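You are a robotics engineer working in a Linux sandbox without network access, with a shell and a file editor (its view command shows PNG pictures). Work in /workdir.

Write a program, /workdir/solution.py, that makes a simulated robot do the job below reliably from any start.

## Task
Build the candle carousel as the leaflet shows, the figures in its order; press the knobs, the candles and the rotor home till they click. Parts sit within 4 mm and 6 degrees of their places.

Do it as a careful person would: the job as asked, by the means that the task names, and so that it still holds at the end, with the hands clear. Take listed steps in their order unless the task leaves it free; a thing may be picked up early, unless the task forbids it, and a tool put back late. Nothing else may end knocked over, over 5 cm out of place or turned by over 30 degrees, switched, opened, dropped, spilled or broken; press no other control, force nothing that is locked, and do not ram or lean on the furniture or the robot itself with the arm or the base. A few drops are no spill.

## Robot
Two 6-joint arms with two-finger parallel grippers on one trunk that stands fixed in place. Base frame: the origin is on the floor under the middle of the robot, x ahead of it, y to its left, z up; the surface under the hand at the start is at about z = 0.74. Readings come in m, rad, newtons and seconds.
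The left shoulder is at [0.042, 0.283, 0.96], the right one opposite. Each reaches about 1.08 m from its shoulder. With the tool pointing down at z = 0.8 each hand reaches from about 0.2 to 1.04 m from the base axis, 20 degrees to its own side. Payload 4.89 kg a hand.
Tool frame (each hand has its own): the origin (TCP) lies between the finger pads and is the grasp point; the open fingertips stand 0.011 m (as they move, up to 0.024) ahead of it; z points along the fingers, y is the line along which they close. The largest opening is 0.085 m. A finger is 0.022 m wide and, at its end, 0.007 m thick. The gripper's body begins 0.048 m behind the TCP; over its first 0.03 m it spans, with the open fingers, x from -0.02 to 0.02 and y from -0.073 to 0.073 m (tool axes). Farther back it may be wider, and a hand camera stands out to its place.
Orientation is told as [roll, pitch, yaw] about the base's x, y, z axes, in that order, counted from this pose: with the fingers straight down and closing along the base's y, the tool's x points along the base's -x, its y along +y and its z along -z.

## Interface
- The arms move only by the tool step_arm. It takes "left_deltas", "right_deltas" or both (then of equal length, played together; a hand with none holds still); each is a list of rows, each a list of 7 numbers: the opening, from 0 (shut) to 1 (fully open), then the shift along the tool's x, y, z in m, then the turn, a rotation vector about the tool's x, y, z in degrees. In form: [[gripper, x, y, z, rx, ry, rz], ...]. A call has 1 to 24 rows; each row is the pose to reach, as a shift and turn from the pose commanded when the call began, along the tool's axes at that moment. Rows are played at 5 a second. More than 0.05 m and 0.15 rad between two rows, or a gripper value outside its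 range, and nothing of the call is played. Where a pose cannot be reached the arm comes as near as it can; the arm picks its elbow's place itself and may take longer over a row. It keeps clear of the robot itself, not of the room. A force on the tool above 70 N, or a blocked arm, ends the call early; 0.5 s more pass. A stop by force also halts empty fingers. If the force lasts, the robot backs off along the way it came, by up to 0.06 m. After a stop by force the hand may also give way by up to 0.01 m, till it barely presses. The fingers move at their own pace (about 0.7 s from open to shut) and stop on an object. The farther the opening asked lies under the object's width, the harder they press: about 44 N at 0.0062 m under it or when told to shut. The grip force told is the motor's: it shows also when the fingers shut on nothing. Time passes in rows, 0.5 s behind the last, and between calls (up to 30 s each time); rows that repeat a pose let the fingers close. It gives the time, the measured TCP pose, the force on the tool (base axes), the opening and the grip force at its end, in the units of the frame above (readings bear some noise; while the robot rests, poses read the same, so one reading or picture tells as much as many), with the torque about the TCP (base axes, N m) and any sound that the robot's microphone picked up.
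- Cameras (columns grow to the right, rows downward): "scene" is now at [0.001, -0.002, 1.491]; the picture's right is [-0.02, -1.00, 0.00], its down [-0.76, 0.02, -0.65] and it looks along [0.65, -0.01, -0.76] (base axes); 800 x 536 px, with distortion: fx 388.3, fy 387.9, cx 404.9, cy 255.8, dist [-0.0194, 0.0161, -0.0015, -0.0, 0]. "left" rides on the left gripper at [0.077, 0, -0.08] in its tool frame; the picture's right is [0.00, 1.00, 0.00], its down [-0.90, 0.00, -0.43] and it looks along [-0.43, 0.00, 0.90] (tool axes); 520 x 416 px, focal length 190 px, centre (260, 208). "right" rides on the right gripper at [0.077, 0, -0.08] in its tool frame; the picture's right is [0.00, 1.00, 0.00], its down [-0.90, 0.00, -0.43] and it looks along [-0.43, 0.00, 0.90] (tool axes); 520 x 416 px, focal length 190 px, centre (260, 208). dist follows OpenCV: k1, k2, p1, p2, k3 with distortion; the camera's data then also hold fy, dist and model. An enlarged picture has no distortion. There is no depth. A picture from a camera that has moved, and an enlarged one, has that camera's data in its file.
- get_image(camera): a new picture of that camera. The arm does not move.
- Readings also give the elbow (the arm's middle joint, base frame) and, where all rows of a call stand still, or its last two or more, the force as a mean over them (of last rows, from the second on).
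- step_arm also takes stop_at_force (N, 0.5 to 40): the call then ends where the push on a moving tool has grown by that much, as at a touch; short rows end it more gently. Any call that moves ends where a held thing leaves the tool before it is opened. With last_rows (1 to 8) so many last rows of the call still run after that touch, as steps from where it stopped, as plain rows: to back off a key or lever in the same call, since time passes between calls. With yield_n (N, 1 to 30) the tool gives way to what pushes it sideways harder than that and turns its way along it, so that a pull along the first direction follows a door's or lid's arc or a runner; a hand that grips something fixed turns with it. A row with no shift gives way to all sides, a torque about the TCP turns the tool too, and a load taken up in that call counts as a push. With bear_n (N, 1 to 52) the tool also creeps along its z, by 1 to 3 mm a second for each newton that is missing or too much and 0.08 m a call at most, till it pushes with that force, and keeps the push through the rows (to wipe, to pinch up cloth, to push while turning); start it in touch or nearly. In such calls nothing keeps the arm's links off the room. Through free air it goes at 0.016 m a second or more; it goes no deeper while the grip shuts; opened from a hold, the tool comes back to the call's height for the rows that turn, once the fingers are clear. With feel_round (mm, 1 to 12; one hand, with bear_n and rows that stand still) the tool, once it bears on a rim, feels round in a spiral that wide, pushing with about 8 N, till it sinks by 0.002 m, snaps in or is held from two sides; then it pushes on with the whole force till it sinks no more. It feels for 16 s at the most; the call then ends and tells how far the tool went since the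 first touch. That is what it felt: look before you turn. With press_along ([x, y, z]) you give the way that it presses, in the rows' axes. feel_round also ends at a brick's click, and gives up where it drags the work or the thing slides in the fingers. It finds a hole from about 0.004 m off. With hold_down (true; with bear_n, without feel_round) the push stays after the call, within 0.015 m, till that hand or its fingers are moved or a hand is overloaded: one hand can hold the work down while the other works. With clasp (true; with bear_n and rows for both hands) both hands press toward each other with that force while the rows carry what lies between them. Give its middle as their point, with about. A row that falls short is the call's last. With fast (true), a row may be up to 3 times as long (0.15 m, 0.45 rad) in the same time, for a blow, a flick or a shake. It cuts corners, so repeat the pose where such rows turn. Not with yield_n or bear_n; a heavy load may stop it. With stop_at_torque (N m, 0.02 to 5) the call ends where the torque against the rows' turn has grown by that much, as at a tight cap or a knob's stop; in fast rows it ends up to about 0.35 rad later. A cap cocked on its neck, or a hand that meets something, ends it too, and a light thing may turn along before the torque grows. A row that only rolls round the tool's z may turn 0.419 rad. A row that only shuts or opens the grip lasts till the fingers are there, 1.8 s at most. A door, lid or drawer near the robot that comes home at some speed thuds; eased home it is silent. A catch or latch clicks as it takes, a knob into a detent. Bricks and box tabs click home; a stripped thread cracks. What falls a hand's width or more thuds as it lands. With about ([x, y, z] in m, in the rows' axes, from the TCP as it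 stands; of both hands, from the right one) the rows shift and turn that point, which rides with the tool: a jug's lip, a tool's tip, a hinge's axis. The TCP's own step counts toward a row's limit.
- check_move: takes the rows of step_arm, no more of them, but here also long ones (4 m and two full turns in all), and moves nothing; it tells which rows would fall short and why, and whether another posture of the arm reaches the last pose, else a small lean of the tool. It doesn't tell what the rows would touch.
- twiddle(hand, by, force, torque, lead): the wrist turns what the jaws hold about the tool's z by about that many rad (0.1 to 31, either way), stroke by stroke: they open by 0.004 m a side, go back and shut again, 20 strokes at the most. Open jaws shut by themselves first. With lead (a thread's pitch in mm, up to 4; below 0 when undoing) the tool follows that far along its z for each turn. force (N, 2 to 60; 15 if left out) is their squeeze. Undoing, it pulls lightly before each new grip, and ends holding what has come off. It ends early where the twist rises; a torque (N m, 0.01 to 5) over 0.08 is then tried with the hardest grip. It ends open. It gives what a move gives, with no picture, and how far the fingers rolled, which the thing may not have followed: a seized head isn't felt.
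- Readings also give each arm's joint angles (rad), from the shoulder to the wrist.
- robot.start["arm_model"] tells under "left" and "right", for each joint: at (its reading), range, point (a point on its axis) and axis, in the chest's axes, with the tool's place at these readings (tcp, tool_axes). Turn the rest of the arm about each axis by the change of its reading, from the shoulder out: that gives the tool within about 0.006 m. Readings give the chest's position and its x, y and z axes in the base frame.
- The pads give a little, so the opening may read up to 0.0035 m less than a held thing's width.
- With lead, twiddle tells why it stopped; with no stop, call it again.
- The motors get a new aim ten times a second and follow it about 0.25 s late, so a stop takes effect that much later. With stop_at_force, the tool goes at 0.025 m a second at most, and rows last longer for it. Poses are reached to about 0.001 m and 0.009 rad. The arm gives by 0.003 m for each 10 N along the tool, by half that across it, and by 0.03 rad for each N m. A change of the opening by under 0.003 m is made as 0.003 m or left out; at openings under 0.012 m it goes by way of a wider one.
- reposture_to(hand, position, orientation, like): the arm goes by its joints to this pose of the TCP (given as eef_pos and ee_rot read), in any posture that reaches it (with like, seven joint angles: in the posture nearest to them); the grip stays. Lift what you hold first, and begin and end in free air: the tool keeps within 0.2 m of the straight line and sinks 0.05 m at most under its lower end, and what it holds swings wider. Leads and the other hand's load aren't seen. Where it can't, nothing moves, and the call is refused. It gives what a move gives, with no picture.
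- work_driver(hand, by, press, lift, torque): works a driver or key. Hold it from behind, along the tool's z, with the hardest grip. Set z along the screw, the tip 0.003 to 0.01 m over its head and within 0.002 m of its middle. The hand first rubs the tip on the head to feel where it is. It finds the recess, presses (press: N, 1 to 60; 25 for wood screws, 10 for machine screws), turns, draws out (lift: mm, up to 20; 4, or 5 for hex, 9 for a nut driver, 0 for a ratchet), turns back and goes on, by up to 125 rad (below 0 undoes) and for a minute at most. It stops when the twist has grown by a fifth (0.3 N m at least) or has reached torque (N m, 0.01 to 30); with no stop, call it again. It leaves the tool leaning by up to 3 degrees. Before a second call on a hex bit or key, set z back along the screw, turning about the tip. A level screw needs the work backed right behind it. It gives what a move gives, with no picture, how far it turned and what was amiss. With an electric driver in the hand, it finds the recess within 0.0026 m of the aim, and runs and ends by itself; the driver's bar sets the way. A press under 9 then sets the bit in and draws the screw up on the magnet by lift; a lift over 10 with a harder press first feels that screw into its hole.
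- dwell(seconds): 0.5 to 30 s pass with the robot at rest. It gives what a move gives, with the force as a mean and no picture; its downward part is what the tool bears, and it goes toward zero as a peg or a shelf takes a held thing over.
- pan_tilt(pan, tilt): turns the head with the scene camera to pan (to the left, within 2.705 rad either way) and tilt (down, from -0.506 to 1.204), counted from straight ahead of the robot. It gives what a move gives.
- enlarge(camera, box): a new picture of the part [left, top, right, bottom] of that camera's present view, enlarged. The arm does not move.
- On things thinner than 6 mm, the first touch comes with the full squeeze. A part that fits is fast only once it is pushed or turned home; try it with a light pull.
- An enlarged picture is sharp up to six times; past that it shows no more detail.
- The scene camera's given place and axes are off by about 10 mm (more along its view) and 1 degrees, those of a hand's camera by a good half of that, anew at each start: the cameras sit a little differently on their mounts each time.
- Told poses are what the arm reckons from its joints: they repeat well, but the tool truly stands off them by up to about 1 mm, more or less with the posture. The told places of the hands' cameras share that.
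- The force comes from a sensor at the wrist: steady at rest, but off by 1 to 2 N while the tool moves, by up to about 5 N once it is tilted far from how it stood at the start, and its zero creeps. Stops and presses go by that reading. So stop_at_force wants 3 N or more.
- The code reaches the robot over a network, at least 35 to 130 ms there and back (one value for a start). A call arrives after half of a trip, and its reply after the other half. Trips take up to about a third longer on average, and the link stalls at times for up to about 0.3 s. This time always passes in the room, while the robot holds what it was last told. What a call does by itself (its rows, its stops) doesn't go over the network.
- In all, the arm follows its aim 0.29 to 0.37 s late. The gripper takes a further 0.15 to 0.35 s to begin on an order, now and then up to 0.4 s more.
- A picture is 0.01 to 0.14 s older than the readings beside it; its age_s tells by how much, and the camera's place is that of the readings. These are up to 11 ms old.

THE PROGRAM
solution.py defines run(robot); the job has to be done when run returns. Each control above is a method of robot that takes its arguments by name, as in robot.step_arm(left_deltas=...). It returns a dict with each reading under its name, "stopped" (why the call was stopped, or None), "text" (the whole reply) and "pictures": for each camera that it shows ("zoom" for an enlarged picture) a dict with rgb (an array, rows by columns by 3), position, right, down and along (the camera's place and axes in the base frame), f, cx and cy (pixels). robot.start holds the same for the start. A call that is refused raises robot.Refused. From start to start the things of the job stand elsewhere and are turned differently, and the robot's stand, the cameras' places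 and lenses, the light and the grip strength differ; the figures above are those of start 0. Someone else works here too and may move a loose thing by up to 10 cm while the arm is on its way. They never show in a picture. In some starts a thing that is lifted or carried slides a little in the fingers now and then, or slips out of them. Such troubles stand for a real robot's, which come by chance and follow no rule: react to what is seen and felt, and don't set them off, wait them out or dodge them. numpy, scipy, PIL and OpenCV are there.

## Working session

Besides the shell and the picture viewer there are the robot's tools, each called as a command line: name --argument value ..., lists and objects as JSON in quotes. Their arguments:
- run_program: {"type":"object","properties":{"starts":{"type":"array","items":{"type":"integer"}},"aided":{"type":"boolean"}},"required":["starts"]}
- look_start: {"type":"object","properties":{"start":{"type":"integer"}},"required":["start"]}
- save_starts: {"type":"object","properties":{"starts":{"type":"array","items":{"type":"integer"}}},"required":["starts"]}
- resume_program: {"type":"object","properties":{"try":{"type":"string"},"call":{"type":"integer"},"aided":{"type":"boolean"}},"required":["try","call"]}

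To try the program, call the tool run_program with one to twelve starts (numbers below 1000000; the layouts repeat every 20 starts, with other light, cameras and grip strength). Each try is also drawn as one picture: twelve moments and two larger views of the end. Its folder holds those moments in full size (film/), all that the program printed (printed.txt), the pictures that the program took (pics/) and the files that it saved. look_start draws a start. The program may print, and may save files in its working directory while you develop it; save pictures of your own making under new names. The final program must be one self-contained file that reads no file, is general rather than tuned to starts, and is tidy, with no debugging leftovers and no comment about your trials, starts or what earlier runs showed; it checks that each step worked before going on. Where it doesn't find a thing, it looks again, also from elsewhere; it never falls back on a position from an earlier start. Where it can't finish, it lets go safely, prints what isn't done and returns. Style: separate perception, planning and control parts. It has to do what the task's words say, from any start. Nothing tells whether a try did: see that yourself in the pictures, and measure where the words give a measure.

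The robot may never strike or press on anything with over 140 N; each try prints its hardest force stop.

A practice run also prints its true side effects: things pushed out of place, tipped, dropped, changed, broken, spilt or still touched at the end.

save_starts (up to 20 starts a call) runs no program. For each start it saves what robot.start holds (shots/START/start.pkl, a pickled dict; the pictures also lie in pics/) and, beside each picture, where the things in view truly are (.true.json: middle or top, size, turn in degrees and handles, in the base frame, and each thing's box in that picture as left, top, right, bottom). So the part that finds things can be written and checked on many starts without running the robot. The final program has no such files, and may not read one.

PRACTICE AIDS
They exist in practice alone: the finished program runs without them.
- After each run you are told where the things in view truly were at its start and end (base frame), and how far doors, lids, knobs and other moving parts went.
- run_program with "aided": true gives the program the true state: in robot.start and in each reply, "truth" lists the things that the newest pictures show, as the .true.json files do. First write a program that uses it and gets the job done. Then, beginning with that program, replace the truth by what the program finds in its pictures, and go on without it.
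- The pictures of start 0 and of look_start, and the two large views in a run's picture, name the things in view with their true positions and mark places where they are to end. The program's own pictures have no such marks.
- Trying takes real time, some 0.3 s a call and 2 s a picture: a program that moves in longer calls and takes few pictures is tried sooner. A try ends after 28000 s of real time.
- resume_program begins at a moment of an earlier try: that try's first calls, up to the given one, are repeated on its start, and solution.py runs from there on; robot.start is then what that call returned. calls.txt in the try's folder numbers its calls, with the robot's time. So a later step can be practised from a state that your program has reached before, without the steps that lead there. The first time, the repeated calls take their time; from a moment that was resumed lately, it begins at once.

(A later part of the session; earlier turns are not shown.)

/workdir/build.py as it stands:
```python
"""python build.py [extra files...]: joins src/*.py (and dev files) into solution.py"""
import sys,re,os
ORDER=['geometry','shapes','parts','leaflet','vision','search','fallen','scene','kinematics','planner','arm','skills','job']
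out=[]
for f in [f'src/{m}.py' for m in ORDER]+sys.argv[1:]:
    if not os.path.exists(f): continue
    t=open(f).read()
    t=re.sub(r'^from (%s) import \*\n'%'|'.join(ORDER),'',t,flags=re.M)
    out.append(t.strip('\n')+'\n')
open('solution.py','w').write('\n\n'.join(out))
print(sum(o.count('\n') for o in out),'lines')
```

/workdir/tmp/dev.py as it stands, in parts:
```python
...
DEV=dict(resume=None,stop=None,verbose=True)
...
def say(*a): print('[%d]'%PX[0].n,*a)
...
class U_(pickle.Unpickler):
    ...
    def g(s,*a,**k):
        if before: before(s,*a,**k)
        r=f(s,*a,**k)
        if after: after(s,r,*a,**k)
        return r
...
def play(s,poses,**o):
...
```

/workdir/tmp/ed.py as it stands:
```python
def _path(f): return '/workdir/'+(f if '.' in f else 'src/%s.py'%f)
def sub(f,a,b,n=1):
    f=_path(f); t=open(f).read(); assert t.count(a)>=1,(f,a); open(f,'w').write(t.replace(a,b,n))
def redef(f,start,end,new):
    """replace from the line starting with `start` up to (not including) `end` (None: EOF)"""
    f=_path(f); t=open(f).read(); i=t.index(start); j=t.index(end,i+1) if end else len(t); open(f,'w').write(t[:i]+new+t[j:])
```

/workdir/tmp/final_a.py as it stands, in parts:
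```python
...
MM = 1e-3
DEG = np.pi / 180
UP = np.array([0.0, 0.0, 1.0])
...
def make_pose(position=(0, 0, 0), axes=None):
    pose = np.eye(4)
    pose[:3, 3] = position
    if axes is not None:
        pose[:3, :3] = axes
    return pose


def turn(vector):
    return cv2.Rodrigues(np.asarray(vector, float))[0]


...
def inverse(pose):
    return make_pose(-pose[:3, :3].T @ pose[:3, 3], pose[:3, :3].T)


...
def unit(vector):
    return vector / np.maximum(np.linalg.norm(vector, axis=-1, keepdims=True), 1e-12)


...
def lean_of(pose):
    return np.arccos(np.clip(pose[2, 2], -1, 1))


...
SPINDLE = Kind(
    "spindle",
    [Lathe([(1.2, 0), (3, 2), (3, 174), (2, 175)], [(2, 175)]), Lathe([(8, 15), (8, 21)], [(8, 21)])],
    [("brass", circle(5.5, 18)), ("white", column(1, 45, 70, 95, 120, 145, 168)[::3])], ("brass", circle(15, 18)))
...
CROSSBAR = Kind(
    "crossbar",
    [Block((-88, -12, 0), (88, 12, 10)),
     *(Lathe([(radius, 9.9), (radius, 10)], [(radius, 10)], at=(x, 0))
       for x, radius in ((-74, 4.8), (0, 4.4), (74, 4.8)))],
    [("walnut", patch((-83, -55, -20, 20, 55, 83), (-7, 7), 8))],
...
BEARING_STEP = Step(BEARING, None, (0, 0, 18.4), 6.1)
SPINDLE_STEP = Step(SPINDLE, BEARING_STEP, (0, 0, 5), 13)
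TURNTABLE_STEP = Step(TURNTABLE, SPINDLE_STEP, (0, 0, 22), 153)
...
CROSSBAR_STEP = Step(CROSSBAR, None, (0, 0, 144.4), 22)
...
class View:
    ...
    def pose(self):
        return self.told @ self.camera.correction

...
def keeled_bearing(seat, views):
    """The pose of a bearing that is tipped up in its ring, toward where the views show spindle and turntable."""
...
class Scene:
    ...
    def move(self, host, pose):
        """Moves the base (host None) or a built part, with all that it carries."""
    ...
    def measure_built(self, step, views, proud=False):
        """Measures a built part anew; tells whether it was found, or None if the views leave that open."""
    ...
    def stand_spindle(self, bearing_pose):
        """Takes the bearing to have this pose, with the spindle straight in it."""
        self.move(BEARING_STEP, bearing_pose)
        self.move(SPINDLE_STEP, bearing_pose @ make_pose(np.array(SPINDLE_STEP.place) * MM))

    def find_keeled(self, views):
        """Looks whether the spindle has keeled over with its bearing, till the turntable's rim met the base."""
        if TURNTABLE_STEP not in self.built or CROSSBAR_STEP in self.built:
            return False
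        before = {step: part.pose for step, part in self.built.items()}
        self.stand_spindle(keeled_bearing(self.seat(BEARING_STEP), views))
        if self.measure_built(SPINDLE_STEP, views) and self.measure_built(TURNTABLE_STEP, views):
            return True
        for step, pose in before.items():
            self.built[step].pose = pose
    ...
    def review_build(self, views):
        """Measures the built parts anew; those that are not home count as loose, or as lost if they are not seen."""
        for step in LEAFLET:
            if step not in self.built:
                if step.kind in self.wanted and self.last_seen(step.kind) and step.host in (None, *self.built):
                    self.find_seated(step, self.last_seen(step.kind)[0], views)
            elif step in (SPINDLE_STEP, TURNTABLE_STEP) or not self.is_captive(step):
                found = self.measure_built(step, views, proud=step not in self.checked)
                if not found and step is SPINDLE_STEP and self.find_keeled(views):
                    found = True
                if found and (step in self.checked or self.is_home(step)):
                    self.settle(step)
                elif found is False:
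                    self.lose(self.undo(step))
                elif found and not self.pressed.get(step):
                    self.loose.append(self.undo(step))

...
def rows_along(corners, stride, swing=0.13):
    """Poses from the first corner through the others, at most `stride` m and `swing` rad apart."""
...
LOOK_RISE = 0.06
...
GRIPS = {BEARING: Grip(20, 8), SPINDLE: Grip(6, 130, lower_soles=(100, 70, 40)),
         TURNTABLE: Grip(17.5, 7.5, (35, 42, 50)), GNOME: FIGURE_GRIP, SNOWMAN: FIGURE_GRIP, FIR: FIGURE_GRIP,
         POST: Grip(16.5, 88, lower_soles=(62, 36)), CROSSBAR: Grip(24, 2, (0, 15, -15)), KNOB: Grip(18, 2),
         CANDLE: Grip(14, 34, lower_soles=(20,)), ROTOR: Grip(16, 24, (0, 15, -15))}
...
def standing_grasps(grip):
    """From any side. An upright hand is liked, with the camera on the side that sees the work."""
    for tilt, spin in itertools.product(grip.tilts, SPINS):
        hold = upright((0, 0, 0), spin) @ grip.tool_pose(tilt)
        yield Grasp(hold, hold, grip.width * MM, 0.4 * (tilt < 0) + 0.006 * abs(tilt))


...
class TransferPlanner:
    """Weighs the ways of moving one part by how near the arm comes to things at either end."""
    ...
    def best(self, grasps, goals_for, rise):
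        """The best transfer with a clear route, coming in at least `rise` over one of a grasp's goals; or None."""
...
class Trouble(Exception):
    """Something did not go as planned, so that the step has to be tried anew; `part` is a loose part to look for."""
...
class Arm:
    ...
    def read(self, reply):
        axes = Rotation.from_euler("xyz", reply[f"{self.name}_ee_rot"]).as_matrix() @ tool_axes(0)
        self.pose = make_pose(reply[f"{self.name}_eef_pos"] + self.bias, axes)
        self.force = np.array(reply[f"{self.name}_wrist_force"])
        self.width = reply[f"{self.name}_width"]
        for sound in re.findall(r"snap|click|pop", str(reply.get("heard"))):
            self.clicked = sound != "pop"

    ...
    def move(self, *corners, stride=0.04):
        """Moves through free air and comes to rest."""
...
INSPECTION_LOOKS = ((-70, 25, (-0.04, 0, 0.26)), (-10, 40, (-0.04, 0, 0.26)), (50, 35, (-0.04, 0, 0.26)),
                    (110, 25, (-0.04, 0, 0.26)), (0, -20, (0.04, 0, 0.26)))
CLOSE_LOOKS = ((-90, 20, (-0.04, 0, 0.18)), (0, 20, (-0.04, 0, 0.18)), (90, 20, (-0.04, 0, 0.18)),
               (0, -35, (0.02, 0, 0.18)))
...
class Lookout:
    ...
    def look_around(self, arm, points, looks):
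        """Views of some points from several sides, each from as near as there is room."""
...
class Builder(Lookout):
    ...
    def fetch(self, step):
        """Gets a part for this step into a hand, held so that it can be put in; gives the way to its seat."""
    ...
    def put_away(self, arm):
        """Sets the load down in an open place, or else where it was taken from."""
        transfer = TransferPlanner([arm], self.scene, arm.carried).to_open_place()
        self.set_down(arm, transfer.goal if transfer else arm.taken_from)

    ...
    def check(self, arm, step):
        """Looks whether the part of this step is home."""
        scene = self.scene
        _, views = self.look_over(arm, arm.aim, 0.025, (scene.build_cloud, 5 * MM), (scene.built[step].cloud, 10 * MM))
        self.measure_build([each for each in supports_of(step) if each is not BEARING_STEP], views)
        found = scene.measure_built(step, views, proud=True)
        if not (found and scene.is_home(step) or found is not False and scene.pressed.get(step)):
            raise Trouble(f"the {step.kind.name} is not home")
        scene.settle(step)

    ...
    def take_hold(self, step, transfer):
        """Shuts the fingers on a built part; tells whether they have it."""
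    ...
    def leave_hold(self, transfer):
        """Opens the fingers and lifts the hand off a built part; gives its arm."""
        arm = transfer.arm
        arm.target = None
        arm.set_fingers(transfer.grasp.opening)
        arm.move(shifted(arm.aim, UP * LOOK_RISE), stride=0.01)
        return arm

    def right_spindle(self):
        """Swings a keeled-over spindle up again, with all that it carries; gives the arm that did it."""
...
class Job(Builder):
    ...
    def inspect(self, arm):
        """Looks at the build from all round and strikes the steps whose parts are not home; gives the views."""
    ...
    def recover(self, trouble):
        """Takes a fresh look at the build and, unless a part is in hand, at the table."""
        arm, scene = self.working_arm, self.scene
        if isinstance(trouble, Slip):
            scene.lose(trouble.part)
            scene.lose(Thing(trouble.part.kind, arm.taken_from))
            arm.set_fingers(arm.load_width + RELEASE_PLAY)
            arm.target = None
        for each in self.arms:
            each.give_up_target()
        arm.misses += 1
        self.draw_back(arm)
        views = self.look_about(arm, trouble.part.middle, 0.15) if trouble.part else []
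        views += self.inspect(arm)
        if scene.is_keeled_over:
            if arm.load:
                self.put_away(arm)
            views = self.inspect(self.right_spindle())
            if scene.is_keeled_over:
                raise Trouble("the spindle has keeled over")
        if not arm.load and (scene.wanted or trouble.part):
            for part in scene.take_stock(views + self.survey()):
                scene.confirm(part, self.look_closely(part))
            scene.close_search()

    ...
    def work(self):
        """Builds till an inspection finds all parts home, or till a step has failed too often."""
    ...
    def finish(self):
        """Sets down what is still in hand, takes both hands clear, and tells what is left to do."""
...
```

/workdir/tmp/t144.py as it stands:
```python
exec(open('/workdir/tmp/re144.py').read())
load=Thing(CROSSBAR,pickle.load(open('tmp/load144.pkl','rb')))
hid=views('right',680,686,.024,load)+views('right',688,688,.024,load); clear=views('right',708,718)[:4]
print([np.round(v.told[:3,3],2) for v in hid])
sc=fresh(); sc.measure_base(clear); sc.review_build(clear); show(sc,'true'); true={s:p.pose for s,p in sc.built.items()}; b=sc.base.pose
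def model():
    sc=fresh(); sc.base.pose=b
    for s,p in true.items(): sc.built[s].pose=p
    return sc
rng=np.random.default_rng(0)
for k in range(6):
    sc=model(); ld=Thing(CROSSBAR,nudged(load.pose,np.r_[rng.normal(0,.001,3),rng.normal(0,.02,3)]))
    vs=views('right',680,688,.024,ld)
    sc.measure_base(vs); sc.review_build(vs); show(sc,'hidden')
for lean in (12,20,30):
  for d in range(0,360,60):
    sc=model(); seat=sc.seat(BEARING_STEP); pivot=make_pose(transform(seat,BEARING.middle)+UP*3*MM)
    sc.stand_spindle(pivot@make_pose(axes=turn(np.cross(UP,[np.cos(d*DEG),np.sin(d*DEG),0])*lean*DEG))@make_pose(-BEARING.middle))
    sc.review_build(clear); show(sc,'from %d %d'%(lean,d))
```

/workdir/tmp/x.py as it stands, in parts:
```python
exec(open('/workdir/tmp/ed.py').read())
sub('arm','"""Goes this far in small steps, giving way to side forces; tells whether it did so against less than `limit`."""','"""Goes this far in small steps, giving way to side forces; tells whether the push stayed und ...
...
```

```bash
cd /workdir && cp -r src tmp/src_v19 && grep -n "stand_spindle\|find_keeled\|INSPECTION_LOOKS" src/*.py && python - <<'EOF'
exec(open('tmp/ed.py').read())
sub('scene','''        """Takes the bearing to have this pose, with the spindle straight in it."""
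        self.move(BEARING_STEP, bearing_pose)
        self.move(SPINDLE_STEP, bearing_pose @ make_pose(np.array(SPINDLE_STEP.place) * MM))

    def find_keeled(self, views):
        """Looks whether the spindle has keeled over with its bearing, till the turntable's rim met the base."""
        if TURNTABLE_STEP not in self.built or CROSSBAR_STEP in self.built:
            return False
        before = {step: part.pose for step, part in self.built.items()}
        self.stand_spindle(keeled_bearing(self.seat(BEARING_STEP), views))
        if self.measure_built(SPINDLE_STEP, views) and self.measure_built(TURNTABLE_STEP, views):
            return True
''','''        """Takes the bearing to have this pose, with the spindle straight in it and the turntable straight on that."""
        self.move(BEARING_STEP, bearing_pose)
        self.move(SPINDLE_STEP, bearing_pose @ make_pose(np.array(SPINDLE_STEP.place) * MM))
        self.move(TURNTABLE_STEP, self.seat(TURNTABLE_STEP))

    def find_spindle(self, views):
        """Looks for the spindle upright, then keeled over with its bearing till the turntable's rim met the base."""
        if TURNTABLE_STEP not in self.built or CROSSBAR_STEP in self.built:
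            return False
        before, seat = {step: part.pose for step, part in self.built.items()}, self.seat(BEARING_STEP)
        for bearing_pose in (seat, keeled_bearing(seat, views)):
            self.stand_spindle(bearing_pose)
            if self.measure_built(SPINDLE_STEP, views) and self.measure_built(TURNTABLE_STEP, views):
                return True
''')
sub('scene','''                found = self.measure_built(step, views, proud=step not in self.checked)
                if not found and step is SPINDLE_STEP and self.find_keeled(views):
''','''                keeled, found = self.is_keeled_over, self.measure_built(step, views, proud=step not in self.checked)
                if step is SPINDLE_STEP and (keeled or not found) and self.find_spindle(views):
''')
sub('skills','''CLOSE_LOOKS = (''','''LOOKS_PAST_CROSSBAR = ((-70, 25, (-0.04, 0.1, 0.26)), (-10, 40, (-0.04, -0.1, 0.26)), (50, 35, (-0.04, 0.1, 0.26)),
                       (110, 25, (-0.04, -0.1, 0.26)), (0, -20, (0.04, 0.1, 0.26)))
CLOSE_LOOKS = (''')
sub('job','''        scene = self.scene
        for _ in range(2):
            views = self.look_around(arm, scene.build_cloud, INSPECTION_LOOKS)
''','''        scene, looks = self.scene, LOOKS_PAST_CROSSBAR if arm.load and arm.load.kind is CROSSBAR else INSPECTION_LOOKS
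        for _ in range(2):
            views = self.look_around(arm, scene.build_cloud, looks)
''')
sub('job','''        if scene.is_keeled_over:
            if arm.load:
                self.put_away(arm)
            views = self.inspect(self.right_spindle())
''','''        if scene.is_keeled_over and arm.load:
            self.put_away(arm)
            views = self.inspect(arm)
        if scene.is_keeled_over:
            views = self.inspect(self.right_spindle())
''')
EOF
time python tmp/t144.py
```

```text
src/job.py:25:            views = self.look_around(arm, scene.build_cloud, INSPECTION_LOOKS)
src/scene.py:305:    def stand_spindle(self, bearing_pose):
src/scene.py:310:    def find_keeled(self, views):
src/scene.py:315:        self.stand_spindle(keeled_bearing(self.seat(BEARING_STEP), views))
src/scene.py:341:                if not found and step is SPINDLE_STEP and self.find_keeled(views):
src/skills.py:15:INSPECTION_LOOKS = ((-70, 25, (-0.04, 0, 0.26)), (-10, 40, (-0.04, 0, 0.26)), (50, 35, (-0.04, 0, 0.26)),
src/skills.py:148:        self.measure_build([SPINDLE_STEP], self.look_around(arm, self.scene.build_cloud, INSPECTION_LOOKS))
[array([0.6, 0.1, 1.1]), array([ 0.5, -0. ,  1. ]), array([ 0.5, -0.2,  1. ]), array([ 0.7, -0.2,  1.1]), array([0.4, 0. , 0.9])]
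true lean sp 4.8 tt 5.2 be 0.0 8 dir 164
hidden lean sp 11.4 tt 5.3 be 13.0 8 dir -95
hidden lean sp 4.8 tt 5.0 be 0.0 8 dir 164
hidden lean sp 4.8 tt 5.0 be 0.0 8 dir 164
hidden lean sp 4.8 tt 4.8 be 0.0 8 dir 164
hidden lean sp 4.8 tt 4.7 be 0.0 8 dir 164
hidden lean sp 4.8 tt 4.8 be 0.0 8 dir 164
from 12 0 lean sp 4.8 tt 5.2 be 0.0 8 dir 164
from 12 60 lean sp 4.8 tt 5.2 be 0.0 8 dir 164
from 12 120 lean sp 4.8 tt 5.2 be 0.0 8 dir 164
from 12 180 lean sp 4.8 tt 5.2 be 0.0 8 dir 164
from 12 240 lean sp 4.8 tt 5.2 be 0.0 8 dir 164
from 12 300 lean sp 4.8 tt 5.2 be 0.0 8 dir 164
from 20 0 lean sp 4.8 tt 5.2 be 0.0 8 dir 164
from 20 60 lean sp 4.8 tt 5.2 be 0.0 8 dir 164
from 20 120 lean sp 4.8 tt 5.2 be 0.0 8 dir 164
from 20 180 lean sp 4.8 tt 5.2 be 0.0 8 dir 164
from 20 240 lean sp 4.8 tt 5.2 be 0.0 8 dir 164
from 20 300 lean sp 4.8 tt 5.2 be 0.0 8 dir 164
from 30 0 lean sp 4.8 tt 5.2 be 0.0 8 dir 164
from 30 60 lean sp 4.8 tt 5.2 be 0.0 8 dir 164
from 30 120 lean sp 4.8 tt 5.2 be 0.0 8 dir 164
from 30 180 lean sp 4.8 tt 5.2 be 0.0 8 dir 164
from 30 240 lean sp 4.8 tt 5.2 be 0.0 8 dir 164
from 30 300 lean sp 4.8 tt 5.2 be 0.0 8 dir 164
real	0m26.742s
user	0m26.433s
sys	0m1.226s
```

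```bash
cd /workdir && cat > tmp/keel2.py <<'EOF'
DEV['keys']=('Trouble','Error','END','RES','Not done'); DEV['maxrec']=20; DEV['only']=[0,1,2,3]
def leans(sc): return '%.1f/%.1f'%(lean_of(sc.built[SPINDLE_STEP].pose)/DEG,lean_of(sc.built[TURNTABLE_STEP].pose)/DEG)
def exp(px):
    job=Job(px); job.work(); sc=job.scene; res=[]
    sp=sc.built[SPINDLE_STEP]
    gs=[g for g in standing_grasps(GRIPS[SPINDLE]) if abs((sp.pose@g.pick)[2,1])<0.02]
    t=TransferPlanner(job.arms,sc,sp).best(gs,lambda g:[sp.pose],LOOK_RISE)
    job.take_hold(SPINDLE_STEP,t); arm=t.arm
    side=unit(sp.pose[:3,2]*(1,1,0)); foot=make_pose(sp.pose[:3,3]+side*.002)
    arm.play(rows_along([arm.aim,foot@make_pose(UP*.002,turn(np.cross(UP,side)*16*DEG))@inverse(foot)@arm.aim],.004))
    job.inspect(job.leave_hold(t)); res.append('toppled '+leans(sc))
    job.inspect(arm); res.append('again '+leans(sc))
    for _ in range(6):
        try: job.recover(Trouble('x')); res.append('up '+leans(sc)); break
        except Trouble as e: res.append('down '+leans(sc))
    DEV['only']=list(range(8)); job.work(); res.append('before bar '+leans(sc))
    try:
        t=job.fetch(CROSSBAR_STEP); n=px.n; vs=job.inspect(t.arm); res.append('bar %d views %d-%d '%(len(vs),n,px.n)+leans(sc))
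    except Trouble as e: res.append(str(e))
    say('RES',' | '.join(res))
    DEV['only']=None; job.work(); job.finish()
DEV['exp']=exp
EOF
python build.py tmp/dev.py tmp/keel2.py
```

```text
3328 lines
```

run_program --starts '[144,145,146,147]'

```text
start 144: the program ran to its end; ended at 1276 s after 893 calls; force stops 0; side effects: none; picture: runs/059_start144/film.png
truly, at the start (base frame, m): carousel base middle [0.655, -0.077, 0.756], turned -94.0 degrees; spindle bearing middle [0.513, -0.128, 0.749], turned 14.0 degrees; carousel spindle middle [0.765, -0.331, 0.832], turned 85.0 degrees; carousel turntable middle [0.493, 0.121, 0.752], turned -9.0 degrees; wooden fir middle [0.511, -0.227, 0.766], turned -36.0 degrees; wooden snowman middle [0.57, -0.276, 0.763], turned 27.0 degrees; wooden gnome middle [0.97, -0.354, 0.766], turned 53.0 degrees; carousel post middle [0.772, -0.263, 0.819], turned 85.0 degrees; carousel post middle [0.759, -0.4, 0.819], turned 85.0 degrees; carousel crossbar middle [0.827, -0.107, 0.745], turned 83.0 degrees; post knob middle [0.593, -0.227, 0.749], turned 106.0 degrees; post knob middle [0.43, -0.334, 0.749], turned -5.0 degrees; carousel rotor middle [0.729, 0.205, 0.761], turned 83.0 degrees; carousel candle middle [0.72, -0.258, 0.778], turned 85.0 degrees; carousel candle middle [0.716, -0.303, 0.778], turned 85.0 degrees; carousel candle middle [0.711, -0.349, 0.778], turned 85.0 degrees
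truly, at the end (base frame, m): carousel base middle [0.655, -0.077, 0.756], turned -94.0 degrees; spindle bearing middle [0.655, -0.077, 0.767], turned 18.0 degrees; carousel spindle middle [0.654, -0.075, 0.85], turned 84.0 degrees; carousel turntable middle [0.654, -0.076, 0.796], turned -99.0 degrees; wooden fir middle [0.667, -0.109, 0.817], turned -40.0 degrees; wooden snowman middle [0.676, -0.048, 0.814], turned -36.0 degrees; wooden gnome middle [0.618, -0.07, 0.816], turned 52.0 degrees; carousel post middle [0.65, -0.151, 0.832], turned 86.0 degrees; carousel post middle [0.659, -0.003, 0.832], turned 87.0 degrees; carousel crossbar middle [0.655, -0.076, 0.888], turned 86.0 degrees; post knob middle [0.659, -0.003, 0.906], turned -169.0 degrees; post knob middle [0.65, -0.151, 0.906], turned 161.0 degrees; carousel rotor middle [0.653, -0.074, 0.947], turned 86.0 degrees; carousel candle middle [0.721, -0.028, 0.791], turned 102.0 degrees; carousel candle middle [0.714, -0.133, 0.791], turned 87.0 degrees; carousel candle middle [0.589, -0.125, 0.791], turned 86.0 degrees
[533] RES toppled 35.1/32.9 | again 35.2/32.8 | up 5.0/5.6 | before bar 4.7/4.9 | bar 4 views 524-533 4.7/5.3
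END t=1276 open []

real 1351 s, cpu 120, calls 893, pics 331

start 145: the program ran to its end; ended at 1457 s after 993 calls; force stops 0; side effects: none; picture: runs/059_start145/film.png
truly, at the start (base frame, m): carousel base middle [0.622, -0.033, 0.756], turned -90.0 degrees; spindle bearing middle [0.531, -0.299, 0.749], turned 68.0 degrees; carousel spindle middle [0.733, -0.282, 0.832], turned 101.0 degrees; carousel turntable middle [0.424, 0.143, 0.752], turned 1.0 degrees; wooden fir middle [0.421, -0.021, 0.766], turned -168.0 degrees; wooden snowman middle [0.545, -0.219, 0.763], turned 104.0 degrees; wooden gnome middle [0.498, -0.367, 0.766], turned -91.0 degrees; carousel post middle [0.72, -0.215, 0.819], turned 101.0 degrees; carousel post middle [0.747, -0.35, 0.819], turned 101.0 degrees; carousel crossbar middle [0.765, -0.03, 0.745], turned -90.0 degrees; post knob middle [0.81, -0.333, 0.749], turned 113.0 degrees; post knob middle [0.443, -0.139, 0.749], turned 138.0 degrees; carousel rotor middle [0.683, 0.225, 0.761], turned 171.0 degrees; carousel candle middle [0.669, -0.225, 0.778], turned 101.0 degrees; carousel candle middle [0.678, -0.27, 0.778], turned 101.0 degrees; carousel candle middle [0.687, -0.315, 0.778], turned 101.0 degrees
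truly, at the end (base frame, m): carousel base middle [0.622, -0.033, 0.756], turned -90.0 degrees; carousel spindle middle [0.621, -0.033, 0.85], turned 106.0 degrees; carousel turntable middle [0.621, -0.033, 0.796], turned 34.0 degrees; wooden fir middle [0.641, -0.063, 0.817], turned -167.0 degrees; wooden snowman middle [0.637, 0.0, 0.814], turned 37.0 degrees; wooden gnome middle [0.585, -0.035, 0.817], turned -30.0 degrees; carousel post middle [0.623, -0.107, 0.832], turned 105.0 degrees; carousel post middle [0.622, 0.041, 0.832], turned 106.0 degrees; carousel crossbar middle [0.622, -0.034, 0.888], turned 90.0 degrees; post knob middle [0.623, -0.107, 0.906], turned -44.0 degrees; post knob middle [0.622, 0.041, 0.906], turned -165.0 degrees; carousel rotor middle [0.621, -0.032, 0.947], turned -179.0 degrees; carousel candle middle [0.685, 0.02, 0.791], turned 120.0 degrees; carousel candle middle [0.685, -0.085, 0.791], turned 105.0 degrees; carousel candle middle [0.56, -0.086, 0.791], turned 106.0 degrees; carousel candle middle [0.559, 0.019, 0.791], turned -177.0 degrees
Trouble: the turntable slipped out of the fingers.
Trouble: the snowman slid in the fingers.
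[614] RES toppled 34.8/32.8 | again 34.9/33.9 | up 5.2/6.6 | before bar 4.9/5.7 | bar 5 views 604-614 4.9/5.5
Trouble: the crossbar slid in the fingers.
END t=1457 open []

real 1576 s, cpu 169, calls 993, pics 383

start 146: the program ran to its end; ended at 1743 s after 1090 calls; force stops 0; side effects: none; picture: runs/059_start146/film.png
truly, at the start (base frame, m): carousel base middle [0.495, -0.097, 0.756], turned 1.0 degrees; spindle bearing middle [0.674, -0.152, 0.749], turned -130.0 degrees; carousel spindle middle [0.774, -0.296, 0.832], turned 96.0 degrees; carousel turntable middle [0.52, 0.138, 0.752], turned -52.0 degrees; wooden fir middle [0.635, -0.204, 0.766], turned 148.0 degrees; wooden snowman middle [0.854, -0.379, 0.763], turned 61.0 degrees; wooden gnome middle [0.931, -0.341, 0.766], turned -23.0 degrees; carousel post middle [0.766, -0.227, 0.819], turned 96.0 degrees; carousel post middle [0.782, -0.364, 0.819], turned 96.0 degrees; carousel crossbar middle [0.715, -0.054, 0.745], turned 6.0 degrees; post knob middle [0.626, -0.303, 0.749], turned 21.0 degrees; post knob middle [0.717, -0.165, 0.749], turned 109.0 degrees; carousel rotor middle [0.759, 0.093, 0.761], turned 90.0 degrees; carousel candle middle [0.715, -0.233, 0.778], turned 96.0 degrees; carousel candle middle [0.72, -0.278, 0.778], turned 96.0 degrees; carousel candle middle [0.725, -0.324, 0.778], turned 96.0 degrees
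truly, at the end (base frame, m): carousel base middle [0.495, -0.097, 0.756], turned 1.0 degrees; spindle bearing middle [0.494, -0.097, 0.767], turned -120.0 degrees; carousel spindle middle [0.494, -0.096, 0.85], turned 94.0 degrees; carousel turntable middle [0.494, -0.096, 0.796], turned -114.0 degrees; wooden fir middle [0.497, -0.132, 0.817], turned 163.0 degrees; wooden snowman middle [0.522, -0.075, 0.814], turned -179.0 degrees; wooden gnome middle [0.46, -0.082, 0.816], turned -148.0 degrees; carousel post middle [0.42, -0.098, 0.832], turned 91.0 degrees; carousel post middle [0.569, -0.096, 0.832], turned 91.0 degrees; carousel crossbar middle [0.495, -0.097, 0.888], turned 1.0 degrees; post knob middle [0.569, -0.096, 0.906], turned -58.0 degrees; post knob middle [0.42, -0.098, 0.906], turned -59.0 degrees; carousel rotor middle [0.493, -0.095, 0.947], turned 91.0 degrees; carousel candle middle [0.548, -0.159, 0.791], turned 91.0 degrees; carousel candle middle [0.443, -0.161, 0.791], turned 29.0 degrees; carousel candle middle [0.441, -0.035, 0.791], turned 121.0 degrees
[641] RES toppled 35.3/33.5 | again 35.1/33.3 | down 34.9/32.6 | down 34.8/32.9 | down 34.9/32.3 | up 4.2/4.7 | before bar 4.5/4.3 | the crossbar has been moved
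Trouble: the crossbar is not where it was.
END t=1743 open []

real 1773 s, cpu 165, calls 1090, pics 410

start 147: the program ran to its end; ended at 1813 s after 1105 calls; force stops 0; side effects: none; picture: runs/059_start147/film.png
truly, at the start (base frame, m): carousel base middle [0.518, -0.02, 0.756], turned -1.0 degrees; spindle bearing middle [0.597, -0.308, 0.749], turned 121.0 degrees; carousel spindle middle [0.757, -0.238, 0.832], turned 94.0 degrees; carousel turntable middle [0.54, 0.168, 0.752], turned -73.0 degrees; wooden fir middle [0.866, -0.394, 0.766], turned 148.0 degrees; wooden snowman middle [0.634, -0.169, 0.763], turned 145.0 degrees; wooden gnome middle [0.62, -0.358, 0.766], turned -85.0 degrees; carousel post middle [0.753, -0.169, 0.819], turned 94.0 degrees; carousel post middle [0.762, -0.307, 0.819], turned 94.0 degrees; carousel crossbar middle [0.726, -0.062, 0.745], turned 18.0 degrees; post knob middle [0.66, 0.028, 0.749], turned 78.0 degrees; post knob middle [0.621, -0.255, 0.749], turned -63.0 degrees; carousel rotor middle [0.725, 0.227, 0.761], turned 108.0 degrees; carousel candle middle [0.701, -0.173, 0.778], turned 94.0 degrees; carousel candle middle [0.704, -0.219, 0.778], turned 94.0 degrees; carousel candle middle [0.707, -0.265, 0.778], turned 94.0 degrees
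truly, at the end (base frame, m): carousel base middle [0.519, -0.02, 0.756], turned -1.0 degrees; spindle bearing middle [0.518, -0.02, 0.767], turned 121.0 degrees; carousel spindle middle [0.518, -0.019, 0.85], turned 78.0 degrees; carousel turntable middle [0.518, -0.02, 0.796], turned -101.0 degrees; wooden fir middle [0.53, -0.054, 0.818], turned -18.0 degrees; wooden snowman middle [0.541, 0.008, 0.814], turned 130.0 degrees; wooden gnome middle [0.482, -0.012, 0.816], turned -8.0 degrees; carousel post middle [0.445, -0.018, 0.832], turned 89.0 degrees; carousel post middle [0.593, -0.021, 0.832], turned 89.0 degrees; carousel crossbar middle [0.519, -0.019, 0.888], turned -1.0 degrees; post knob middle [0.593, -0.021, 0.906], turned -42.0 degrees; post knob middle [0.445, -0.018, 0.906], turned 58.0 degrees; carousel rotor middle [0.517, -0.017, 0.947], turned 89.0 degrees; carousel candle middle [0.57, -0.083, 0.791], turned 73.0 degrees; carousel candle middle [0.465, -0.081, 0.791], turned 89.0 degrees; carousel candle middle [0.467, 0.044, 0.791], turned 119.0 degrees
[635] RES toppled 35.6/33.9 | again 35.9/35.1 | down 35.9/34.9 | down 35.4/33.3 | down 35.0/32.5 | down 35.2/32.7 | up 7.4/7.4 | before bar 5.2/5.4 | the crossbar has been moved
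Trouble: the crossbar is not where it was.
END t=1812 open []

real 1841 s, cpu 159, calls 1105, pics 405
```

```bash
cd /workdir && for s in 144 145 146 147; do echo == $s; grep -n "CONFIRM\|Trouble\|OFF AXIS\|RES \|built rotor\|STEP 8\|STEP 15\| ! " runs/059_start$s/full.txt | cut -c1-200 | tail -12; done; cat tmp/pp.py; grep -n "def centring" -B2 -A22 src/planner.py
```

```text
== 144
512:[781]   ! heard: snap
530:[822]   ! heard: snap
535:[831] STEP 15 rotor 
551:[872]   ! heard: snap
555:[881]  built rotor [-0.2  0.   0. ] lean 0.9
569:[891]   OFF AXIS 2.8 [1.9 2. ] bar [0.2 0.1]
570:[891]   OFF AXIS 2.8 [1.9 2. ] bar [0.2 0.1]
571:[891]   OFF AXIS 2.8 [1.9 2. ] bar [0.2 0.1]
572:[891]   OFF AXIS 2.8 [1.9 2. ] bar [0.2 0.1]
573:[891]   OFF AXIS 2.8 [1.9 2. ] bar [0.2 0.1]
574:[891]   OFF AXIS 2.8 [1.9 2. ] bar [0.2 0.1]
575:[893]   OFF AXIS 2.8 [1.9 2. ] bar [0.2 0.1]
== 145
565:[881]   ! heard: snap
583:[922]   ! heard: snap
588:[931] STEP 15 rotor 
604:[973]   ! heard: snap
609:[982]  built rotor [0.5 2.5 0. ] lean 0.6
623:[991]   OFF AXIS 1.4 [0.7 1.2] bar [-0.8 -0.1]
624:[991]   OFF AXIS 1.4 [0.7 1.2] bar [-0.8 -0.1]
625:[991]   OFF AXIS 1.4 [0.7 1.2] bar [-0.8 -0.1]
626:[991]   OFF AXIS 1.4 [0.7 1.2] bar [-0.8 -0.1]
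627:[991]   OFF AXIS 1.4 [0.7 1.2] bar [-0.8 -0.1]
628:[991]   OFF AXIS 1.4 [0.7 1.2] bar [-0.8 -0.1]
629:[993]   OFF AXIS 1.4 [0.7 1.2] bar [-0.8 -0.1]
== 146
612:[975]   ! heard: snap
630:[1015]   ! heard: snap
635:[1024] STEP 15 rotor 
650:[1068]   ! heard: snap
654:[1077]  built rotor [-0.   0.2  0. ] lean 0.8
668:[1088]   OFF AXIS 2.8 [-1.2  2.5] bar [0.5 0.6]
669:[1088]   OFF AXIS 2.8 [-1.2  2.5] bar [0.5 0.6]
670:[1088]   OFF AXIS 2.8 [-1.2  2.5] bar [0.5 0.6]
671:[1088]   OFF AXIS 2.8 [-1.2  2.5] bar [0.5 0.6]
672:[1088]   OFF AXIS 2.8 [-1.2  2.5] bar [0.5 0.6]
673:[1088]   OFF AXIS 2.8 [-1.2  2.5] bar [0.5 0.6]
674:[1090]   OFF AXIS 2.8 [-1.2  2.5] bar [0.5 0.6]
== 147
618:[968]   ! heard: snap
639:[1030]   ! heard: snap
644:[1039] STEP 15 rotor 
660:[1082]   ! heard: snap
664:[1091]  built rotor [-0.1 -0.   0. ] lean 1.4
678:[1103]   OFF AXIS 2.9 [-1.9  2.2] bar [-0.1  0.3]
679:[1103]   OFF AXIS 2.9 [-1.9  2.2] bar [-0.1  0.3]
680:[1103]   OFF AXIS 2.9 [-1.9  2.2] bar [-0.1  0.3]
681:[1103]   OFF AXIS 2.9 [-1.9  2.2] bar [-0.1  0.3]
682:[1103]   OFF AXIS 2.9 [-1.9  2.2] bar [-0.1  0.3]
683:[1103]   OFF AXIS 2.9 [-1.9  2.2] bar [-0.1  0.3]
684:[1105]   OFF AXIS 2.9 [-1.9  2.2] bar [-0.1  0.3]
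exec(open('/workdir/tmp/lg.py').read().split("if __name__")[0])
L=getlog(sys.argv[1]); lo,hi=int(sys.argv[2]),int(sys.argv[3]); sc=float(sys.argv[4]) if len(sys.argv)>4 else .75
ims=[]
for n in sorted(L['pics']):
    if lo<=n<=hi:
        im=cv2.resize(picture(L,n),None,fx=sc,fy=sc,interpolation=cv2.INTER_AREA); e=[x for x in L['log'] if x[0]==n][0]
        cv2.putText(im,'n%d %s'%(n,e[2].get('camera')),(4,16),0,.5,(255,255,0),2); ims.append(im)
sheet(ims,int(sys.argv[5]) if len(sys.argv)>5 else 4)
578-
579-
580:def centring(scene, rotor):
581-    """Poses of a seated rotor that lift the spindle a little and set it down leaning the other way.
582-
583-    Else the crossbar's play on its posts may add to the spindle's play in the crossbar.
584-    """
585-    foot, hole = (scene.seat(step)[:3, 3] for step in (SPINDLE_STEP, CROSSBAR_STEP))
586-    axis = unit(rotor[:3, 3] - foot)
587-    swing = turn(np.cross(axis, UP - 0.9 * DEG * unit(axis * (1, 1, 0))))
588-    swung = make_pose(hole, swing) @ make_pose(-foot - axis * (hole - foot)[2]) @ rotor
589-    return [shifted(pose, UP * lift * MM) for pose, lift in ((rotor, 2), (swung, 2), (swung, 2), (swung, -0.3))]
590-
591-
592-def gates_of(scene, step):
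593-    """Where a part meets a tip or a mouth on its way down, as (pose, its own point there); and where it ends.
594-
595-    The crossbar comes down aslant, so that it meets one post after the other.
596-    """
597-    seat, foot = scene.seat(step), np.zeros(3)
598-    if step.kind not in (TURNTABLE, CROSSBAR):
599-        return [(seat @ upright(UP * step.depth * MM), foot)], seat
600-    spindle = scene.built[SPINDLE_STEP]
601-    tip = transform(spindle.pose, UP * SPINDLE.height)
602-    if step.kind is TURNTABLE:
```

```bash
cd /workdir && for s in 146 147; do grep -n "RES " -B8 -A3 runs/059_start$s/full.txt | cut -c1-170; grep -n "CONFIRM" runs/059_start$s/full.txt | cut -c1-200; done; python tmp/pp.py 059_start146 630 646 0.6 4
```

```text
404-[634]   fit#271 measure_seated spindle q0.90 [-0.1 -0.6 -0.  -0.4 -0.2  0. ]
405-[634]   fit#272 measure_seated turntable q0.88 [-0.1  0.4 -0.  -0.2 -0.3  0. ]
406-[634]   fit#273 measure_seated post q0.84 [ 0.1  0.2 -0.   0.  -0.  -0. ]
407-[634]   fit#274 measure_seated post q0.89 [-0.1  0.  -0.   0.1 -0.2  0. ]
408-[634]  plan crossbar right pick 5/-0/0 place 1/-0/-0 cost 0.4 
409-[638]   fit#275 sharpen crossbar q0.98 [-0.3  0.4  0.3  0.   0.  -0.1]
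410-[638]   fit#276 measure_resting crossbar q0.98 [-0. -0.  0. -0.  0. -0.]
411-[641]   fit#277 take crossbar q0.08 [ 0.1 -0.5  0.4  0.  -0.  -0.3]
412:[641] RES toppled 35.3/33.5 | again 35.1/33.3 | down 34.9/32.6 | down 34.8/32.9 | down 34.9/32.3 | up 4.2/4.7 | before bar 4.5/4.3 | the crossbar has been moved
413-[641] STEP 8 crossbar 
414-[641]  plan crossbar right pick 5/-0/-0 place 1/-0/-0 cost 0.4 
415-[645]   fit#278 sharpen crossbar q0.05 [ 0.  -0.2 -0.9 -0.  -0.  -0.1]
459:[717]   CONFIRM crossbar 3 [ 705. -118.  745.] lean 0 q0.94 -> [([706.0, -118.0, 745.0], 0, 0.92)]
410-[628]   fit#278 measure_seated spindle q0.91 [ 0.3 -0.1  0.1  0.4 -0.5  0.1]
411-[628]   fit#279 measure_seated turntable q0.84 [-0.2  0.2  0.  -0.3 -0.6 -0.1]
412-[628]   fit#280 measure_seated post q0.85 [ 0.1 -0.4  0.  -0.2 -0.3  0. ]
413-[628]   fit#281 measure_seated post q0.88 [ 0.3 -0.1  0.  -0.3 -0.6  0. ]
414-[628]  plan crossbar right pick 18/-0/0 place -1/0/-0 cost 0.4 
415-[632]   fit#282 sharpen crossbar q0.98 [ 0.4  0.7 -0.3  0.   0.   0.2]
416-[632]   fit#283 measure_resting crossbar q0.99 [-0. -0. -0. -0.  0. -0.]
417-[635]   fit#284 take crossbar q0.06 [-0.   0.6  0.   0.  -0.   0.3]
418:[635] RES toppled 35.6/33.9 | again 35.9/35.1 | down 35.9/34.9 | down 35.4/33.3 | down 35.0/32.5 | down 35.2/32.7 | up 7.4/7.4 | before bar 5.2/5.4 | the crossbar has
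419-[635] STEP 8 crossbar 
420-[635]  plan crossbar right pick 18/-0/0 place -1/0/-0 cost 0.4 
421-[639]   fit#285 sharpen crossbar q0.05 [-0.5 -0.1  0.3 -0.   0.  -0.4]
467:[711]   CONFIRM crossbar 3 [ 716. -119.  746.] lean 0 q0.95 -> [([716.0, -119.0, 745.0], 0, 0.96)]
```

View /workdir/tmp/a.png

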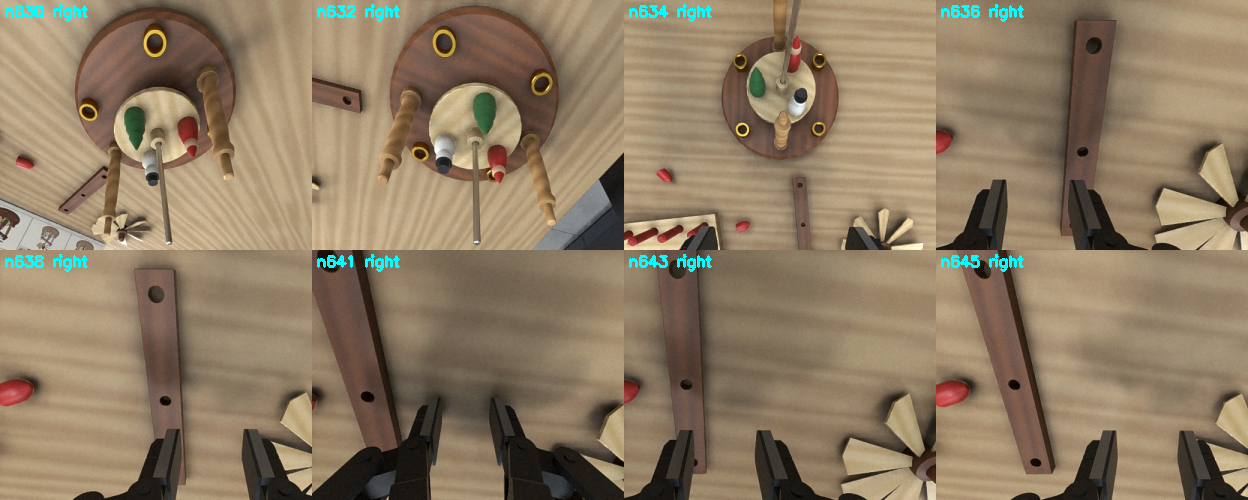

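```bash
cd /workdir && python tmp/pp.py 059_start145 604 614 0.5 5
```

```text
(no output)
```

View /workdir/tmp/a.png

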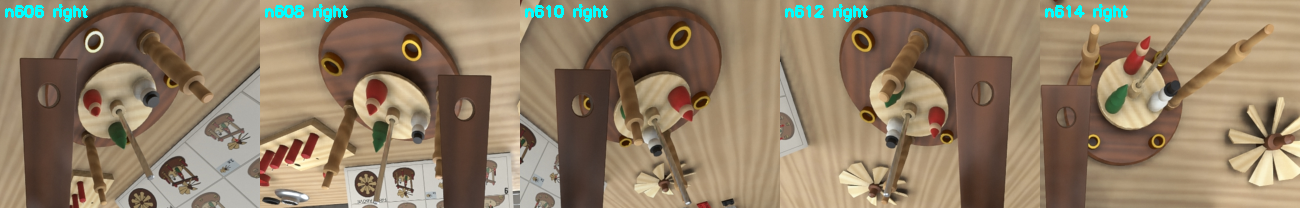

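```bash
cd /workdir && python build.py && awk 'length>120' solution.py | wc -l && grep -n -i "open(\|pickle\|truth\|DEV\|debug\|imwrite\|start [0-9]" solution.py | head; python -c "import ast;ast.parse(open('solution.py').read())" && cp solution.py tmp/final_b.py && cp -r src tmp/src_v20 && head -40 solution.py
```

```text
3148 lines
0
678:    """Ways in which a pose may be off, as rows of (shift, turn), each one standard deviation long."""
"""Builds the candle carousel as its leaflet shows.

Perception finds the parts by their colours and fits their shapes to the edges that the hand cameras see. Planning
chooses arm, grasp and route. Control takes each part, feels it onto its seat and checks it there. After any trouble
the robot takes a fresh look, and goes on with the first step of the leaflet that is still open.
"""
import functools
import itertools
import re
from collections import Counter
from dataclasses import dataclass, replace

import cv2
import numpy as np
from scipy import ndimage
from scipy.spatial import cKDTree
from scipy.spatial.transform import Rotation

# ======================================================================================
# Geometry. Poses are 4 x 4 matrices; lengths are in metres and angles in radians.
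# ======================================================================================

MM = 1e-3
DEG = np.pi / 180
UP = np.array([0.0, 0.0, 1.0])
END_OVER_END = np.diag([1.0, -1.0, -1.0])


def make_pose(position=(0, 0, 0), axes=None):
    pose = np.eye(4)
    pose[:3, 3] = position
    if axes is not None:
        pose[:3, :3] = axes
    return pose


def turn(vector):
    return cv2.Rodrigues(np.asarray(vector, float))[0]
```

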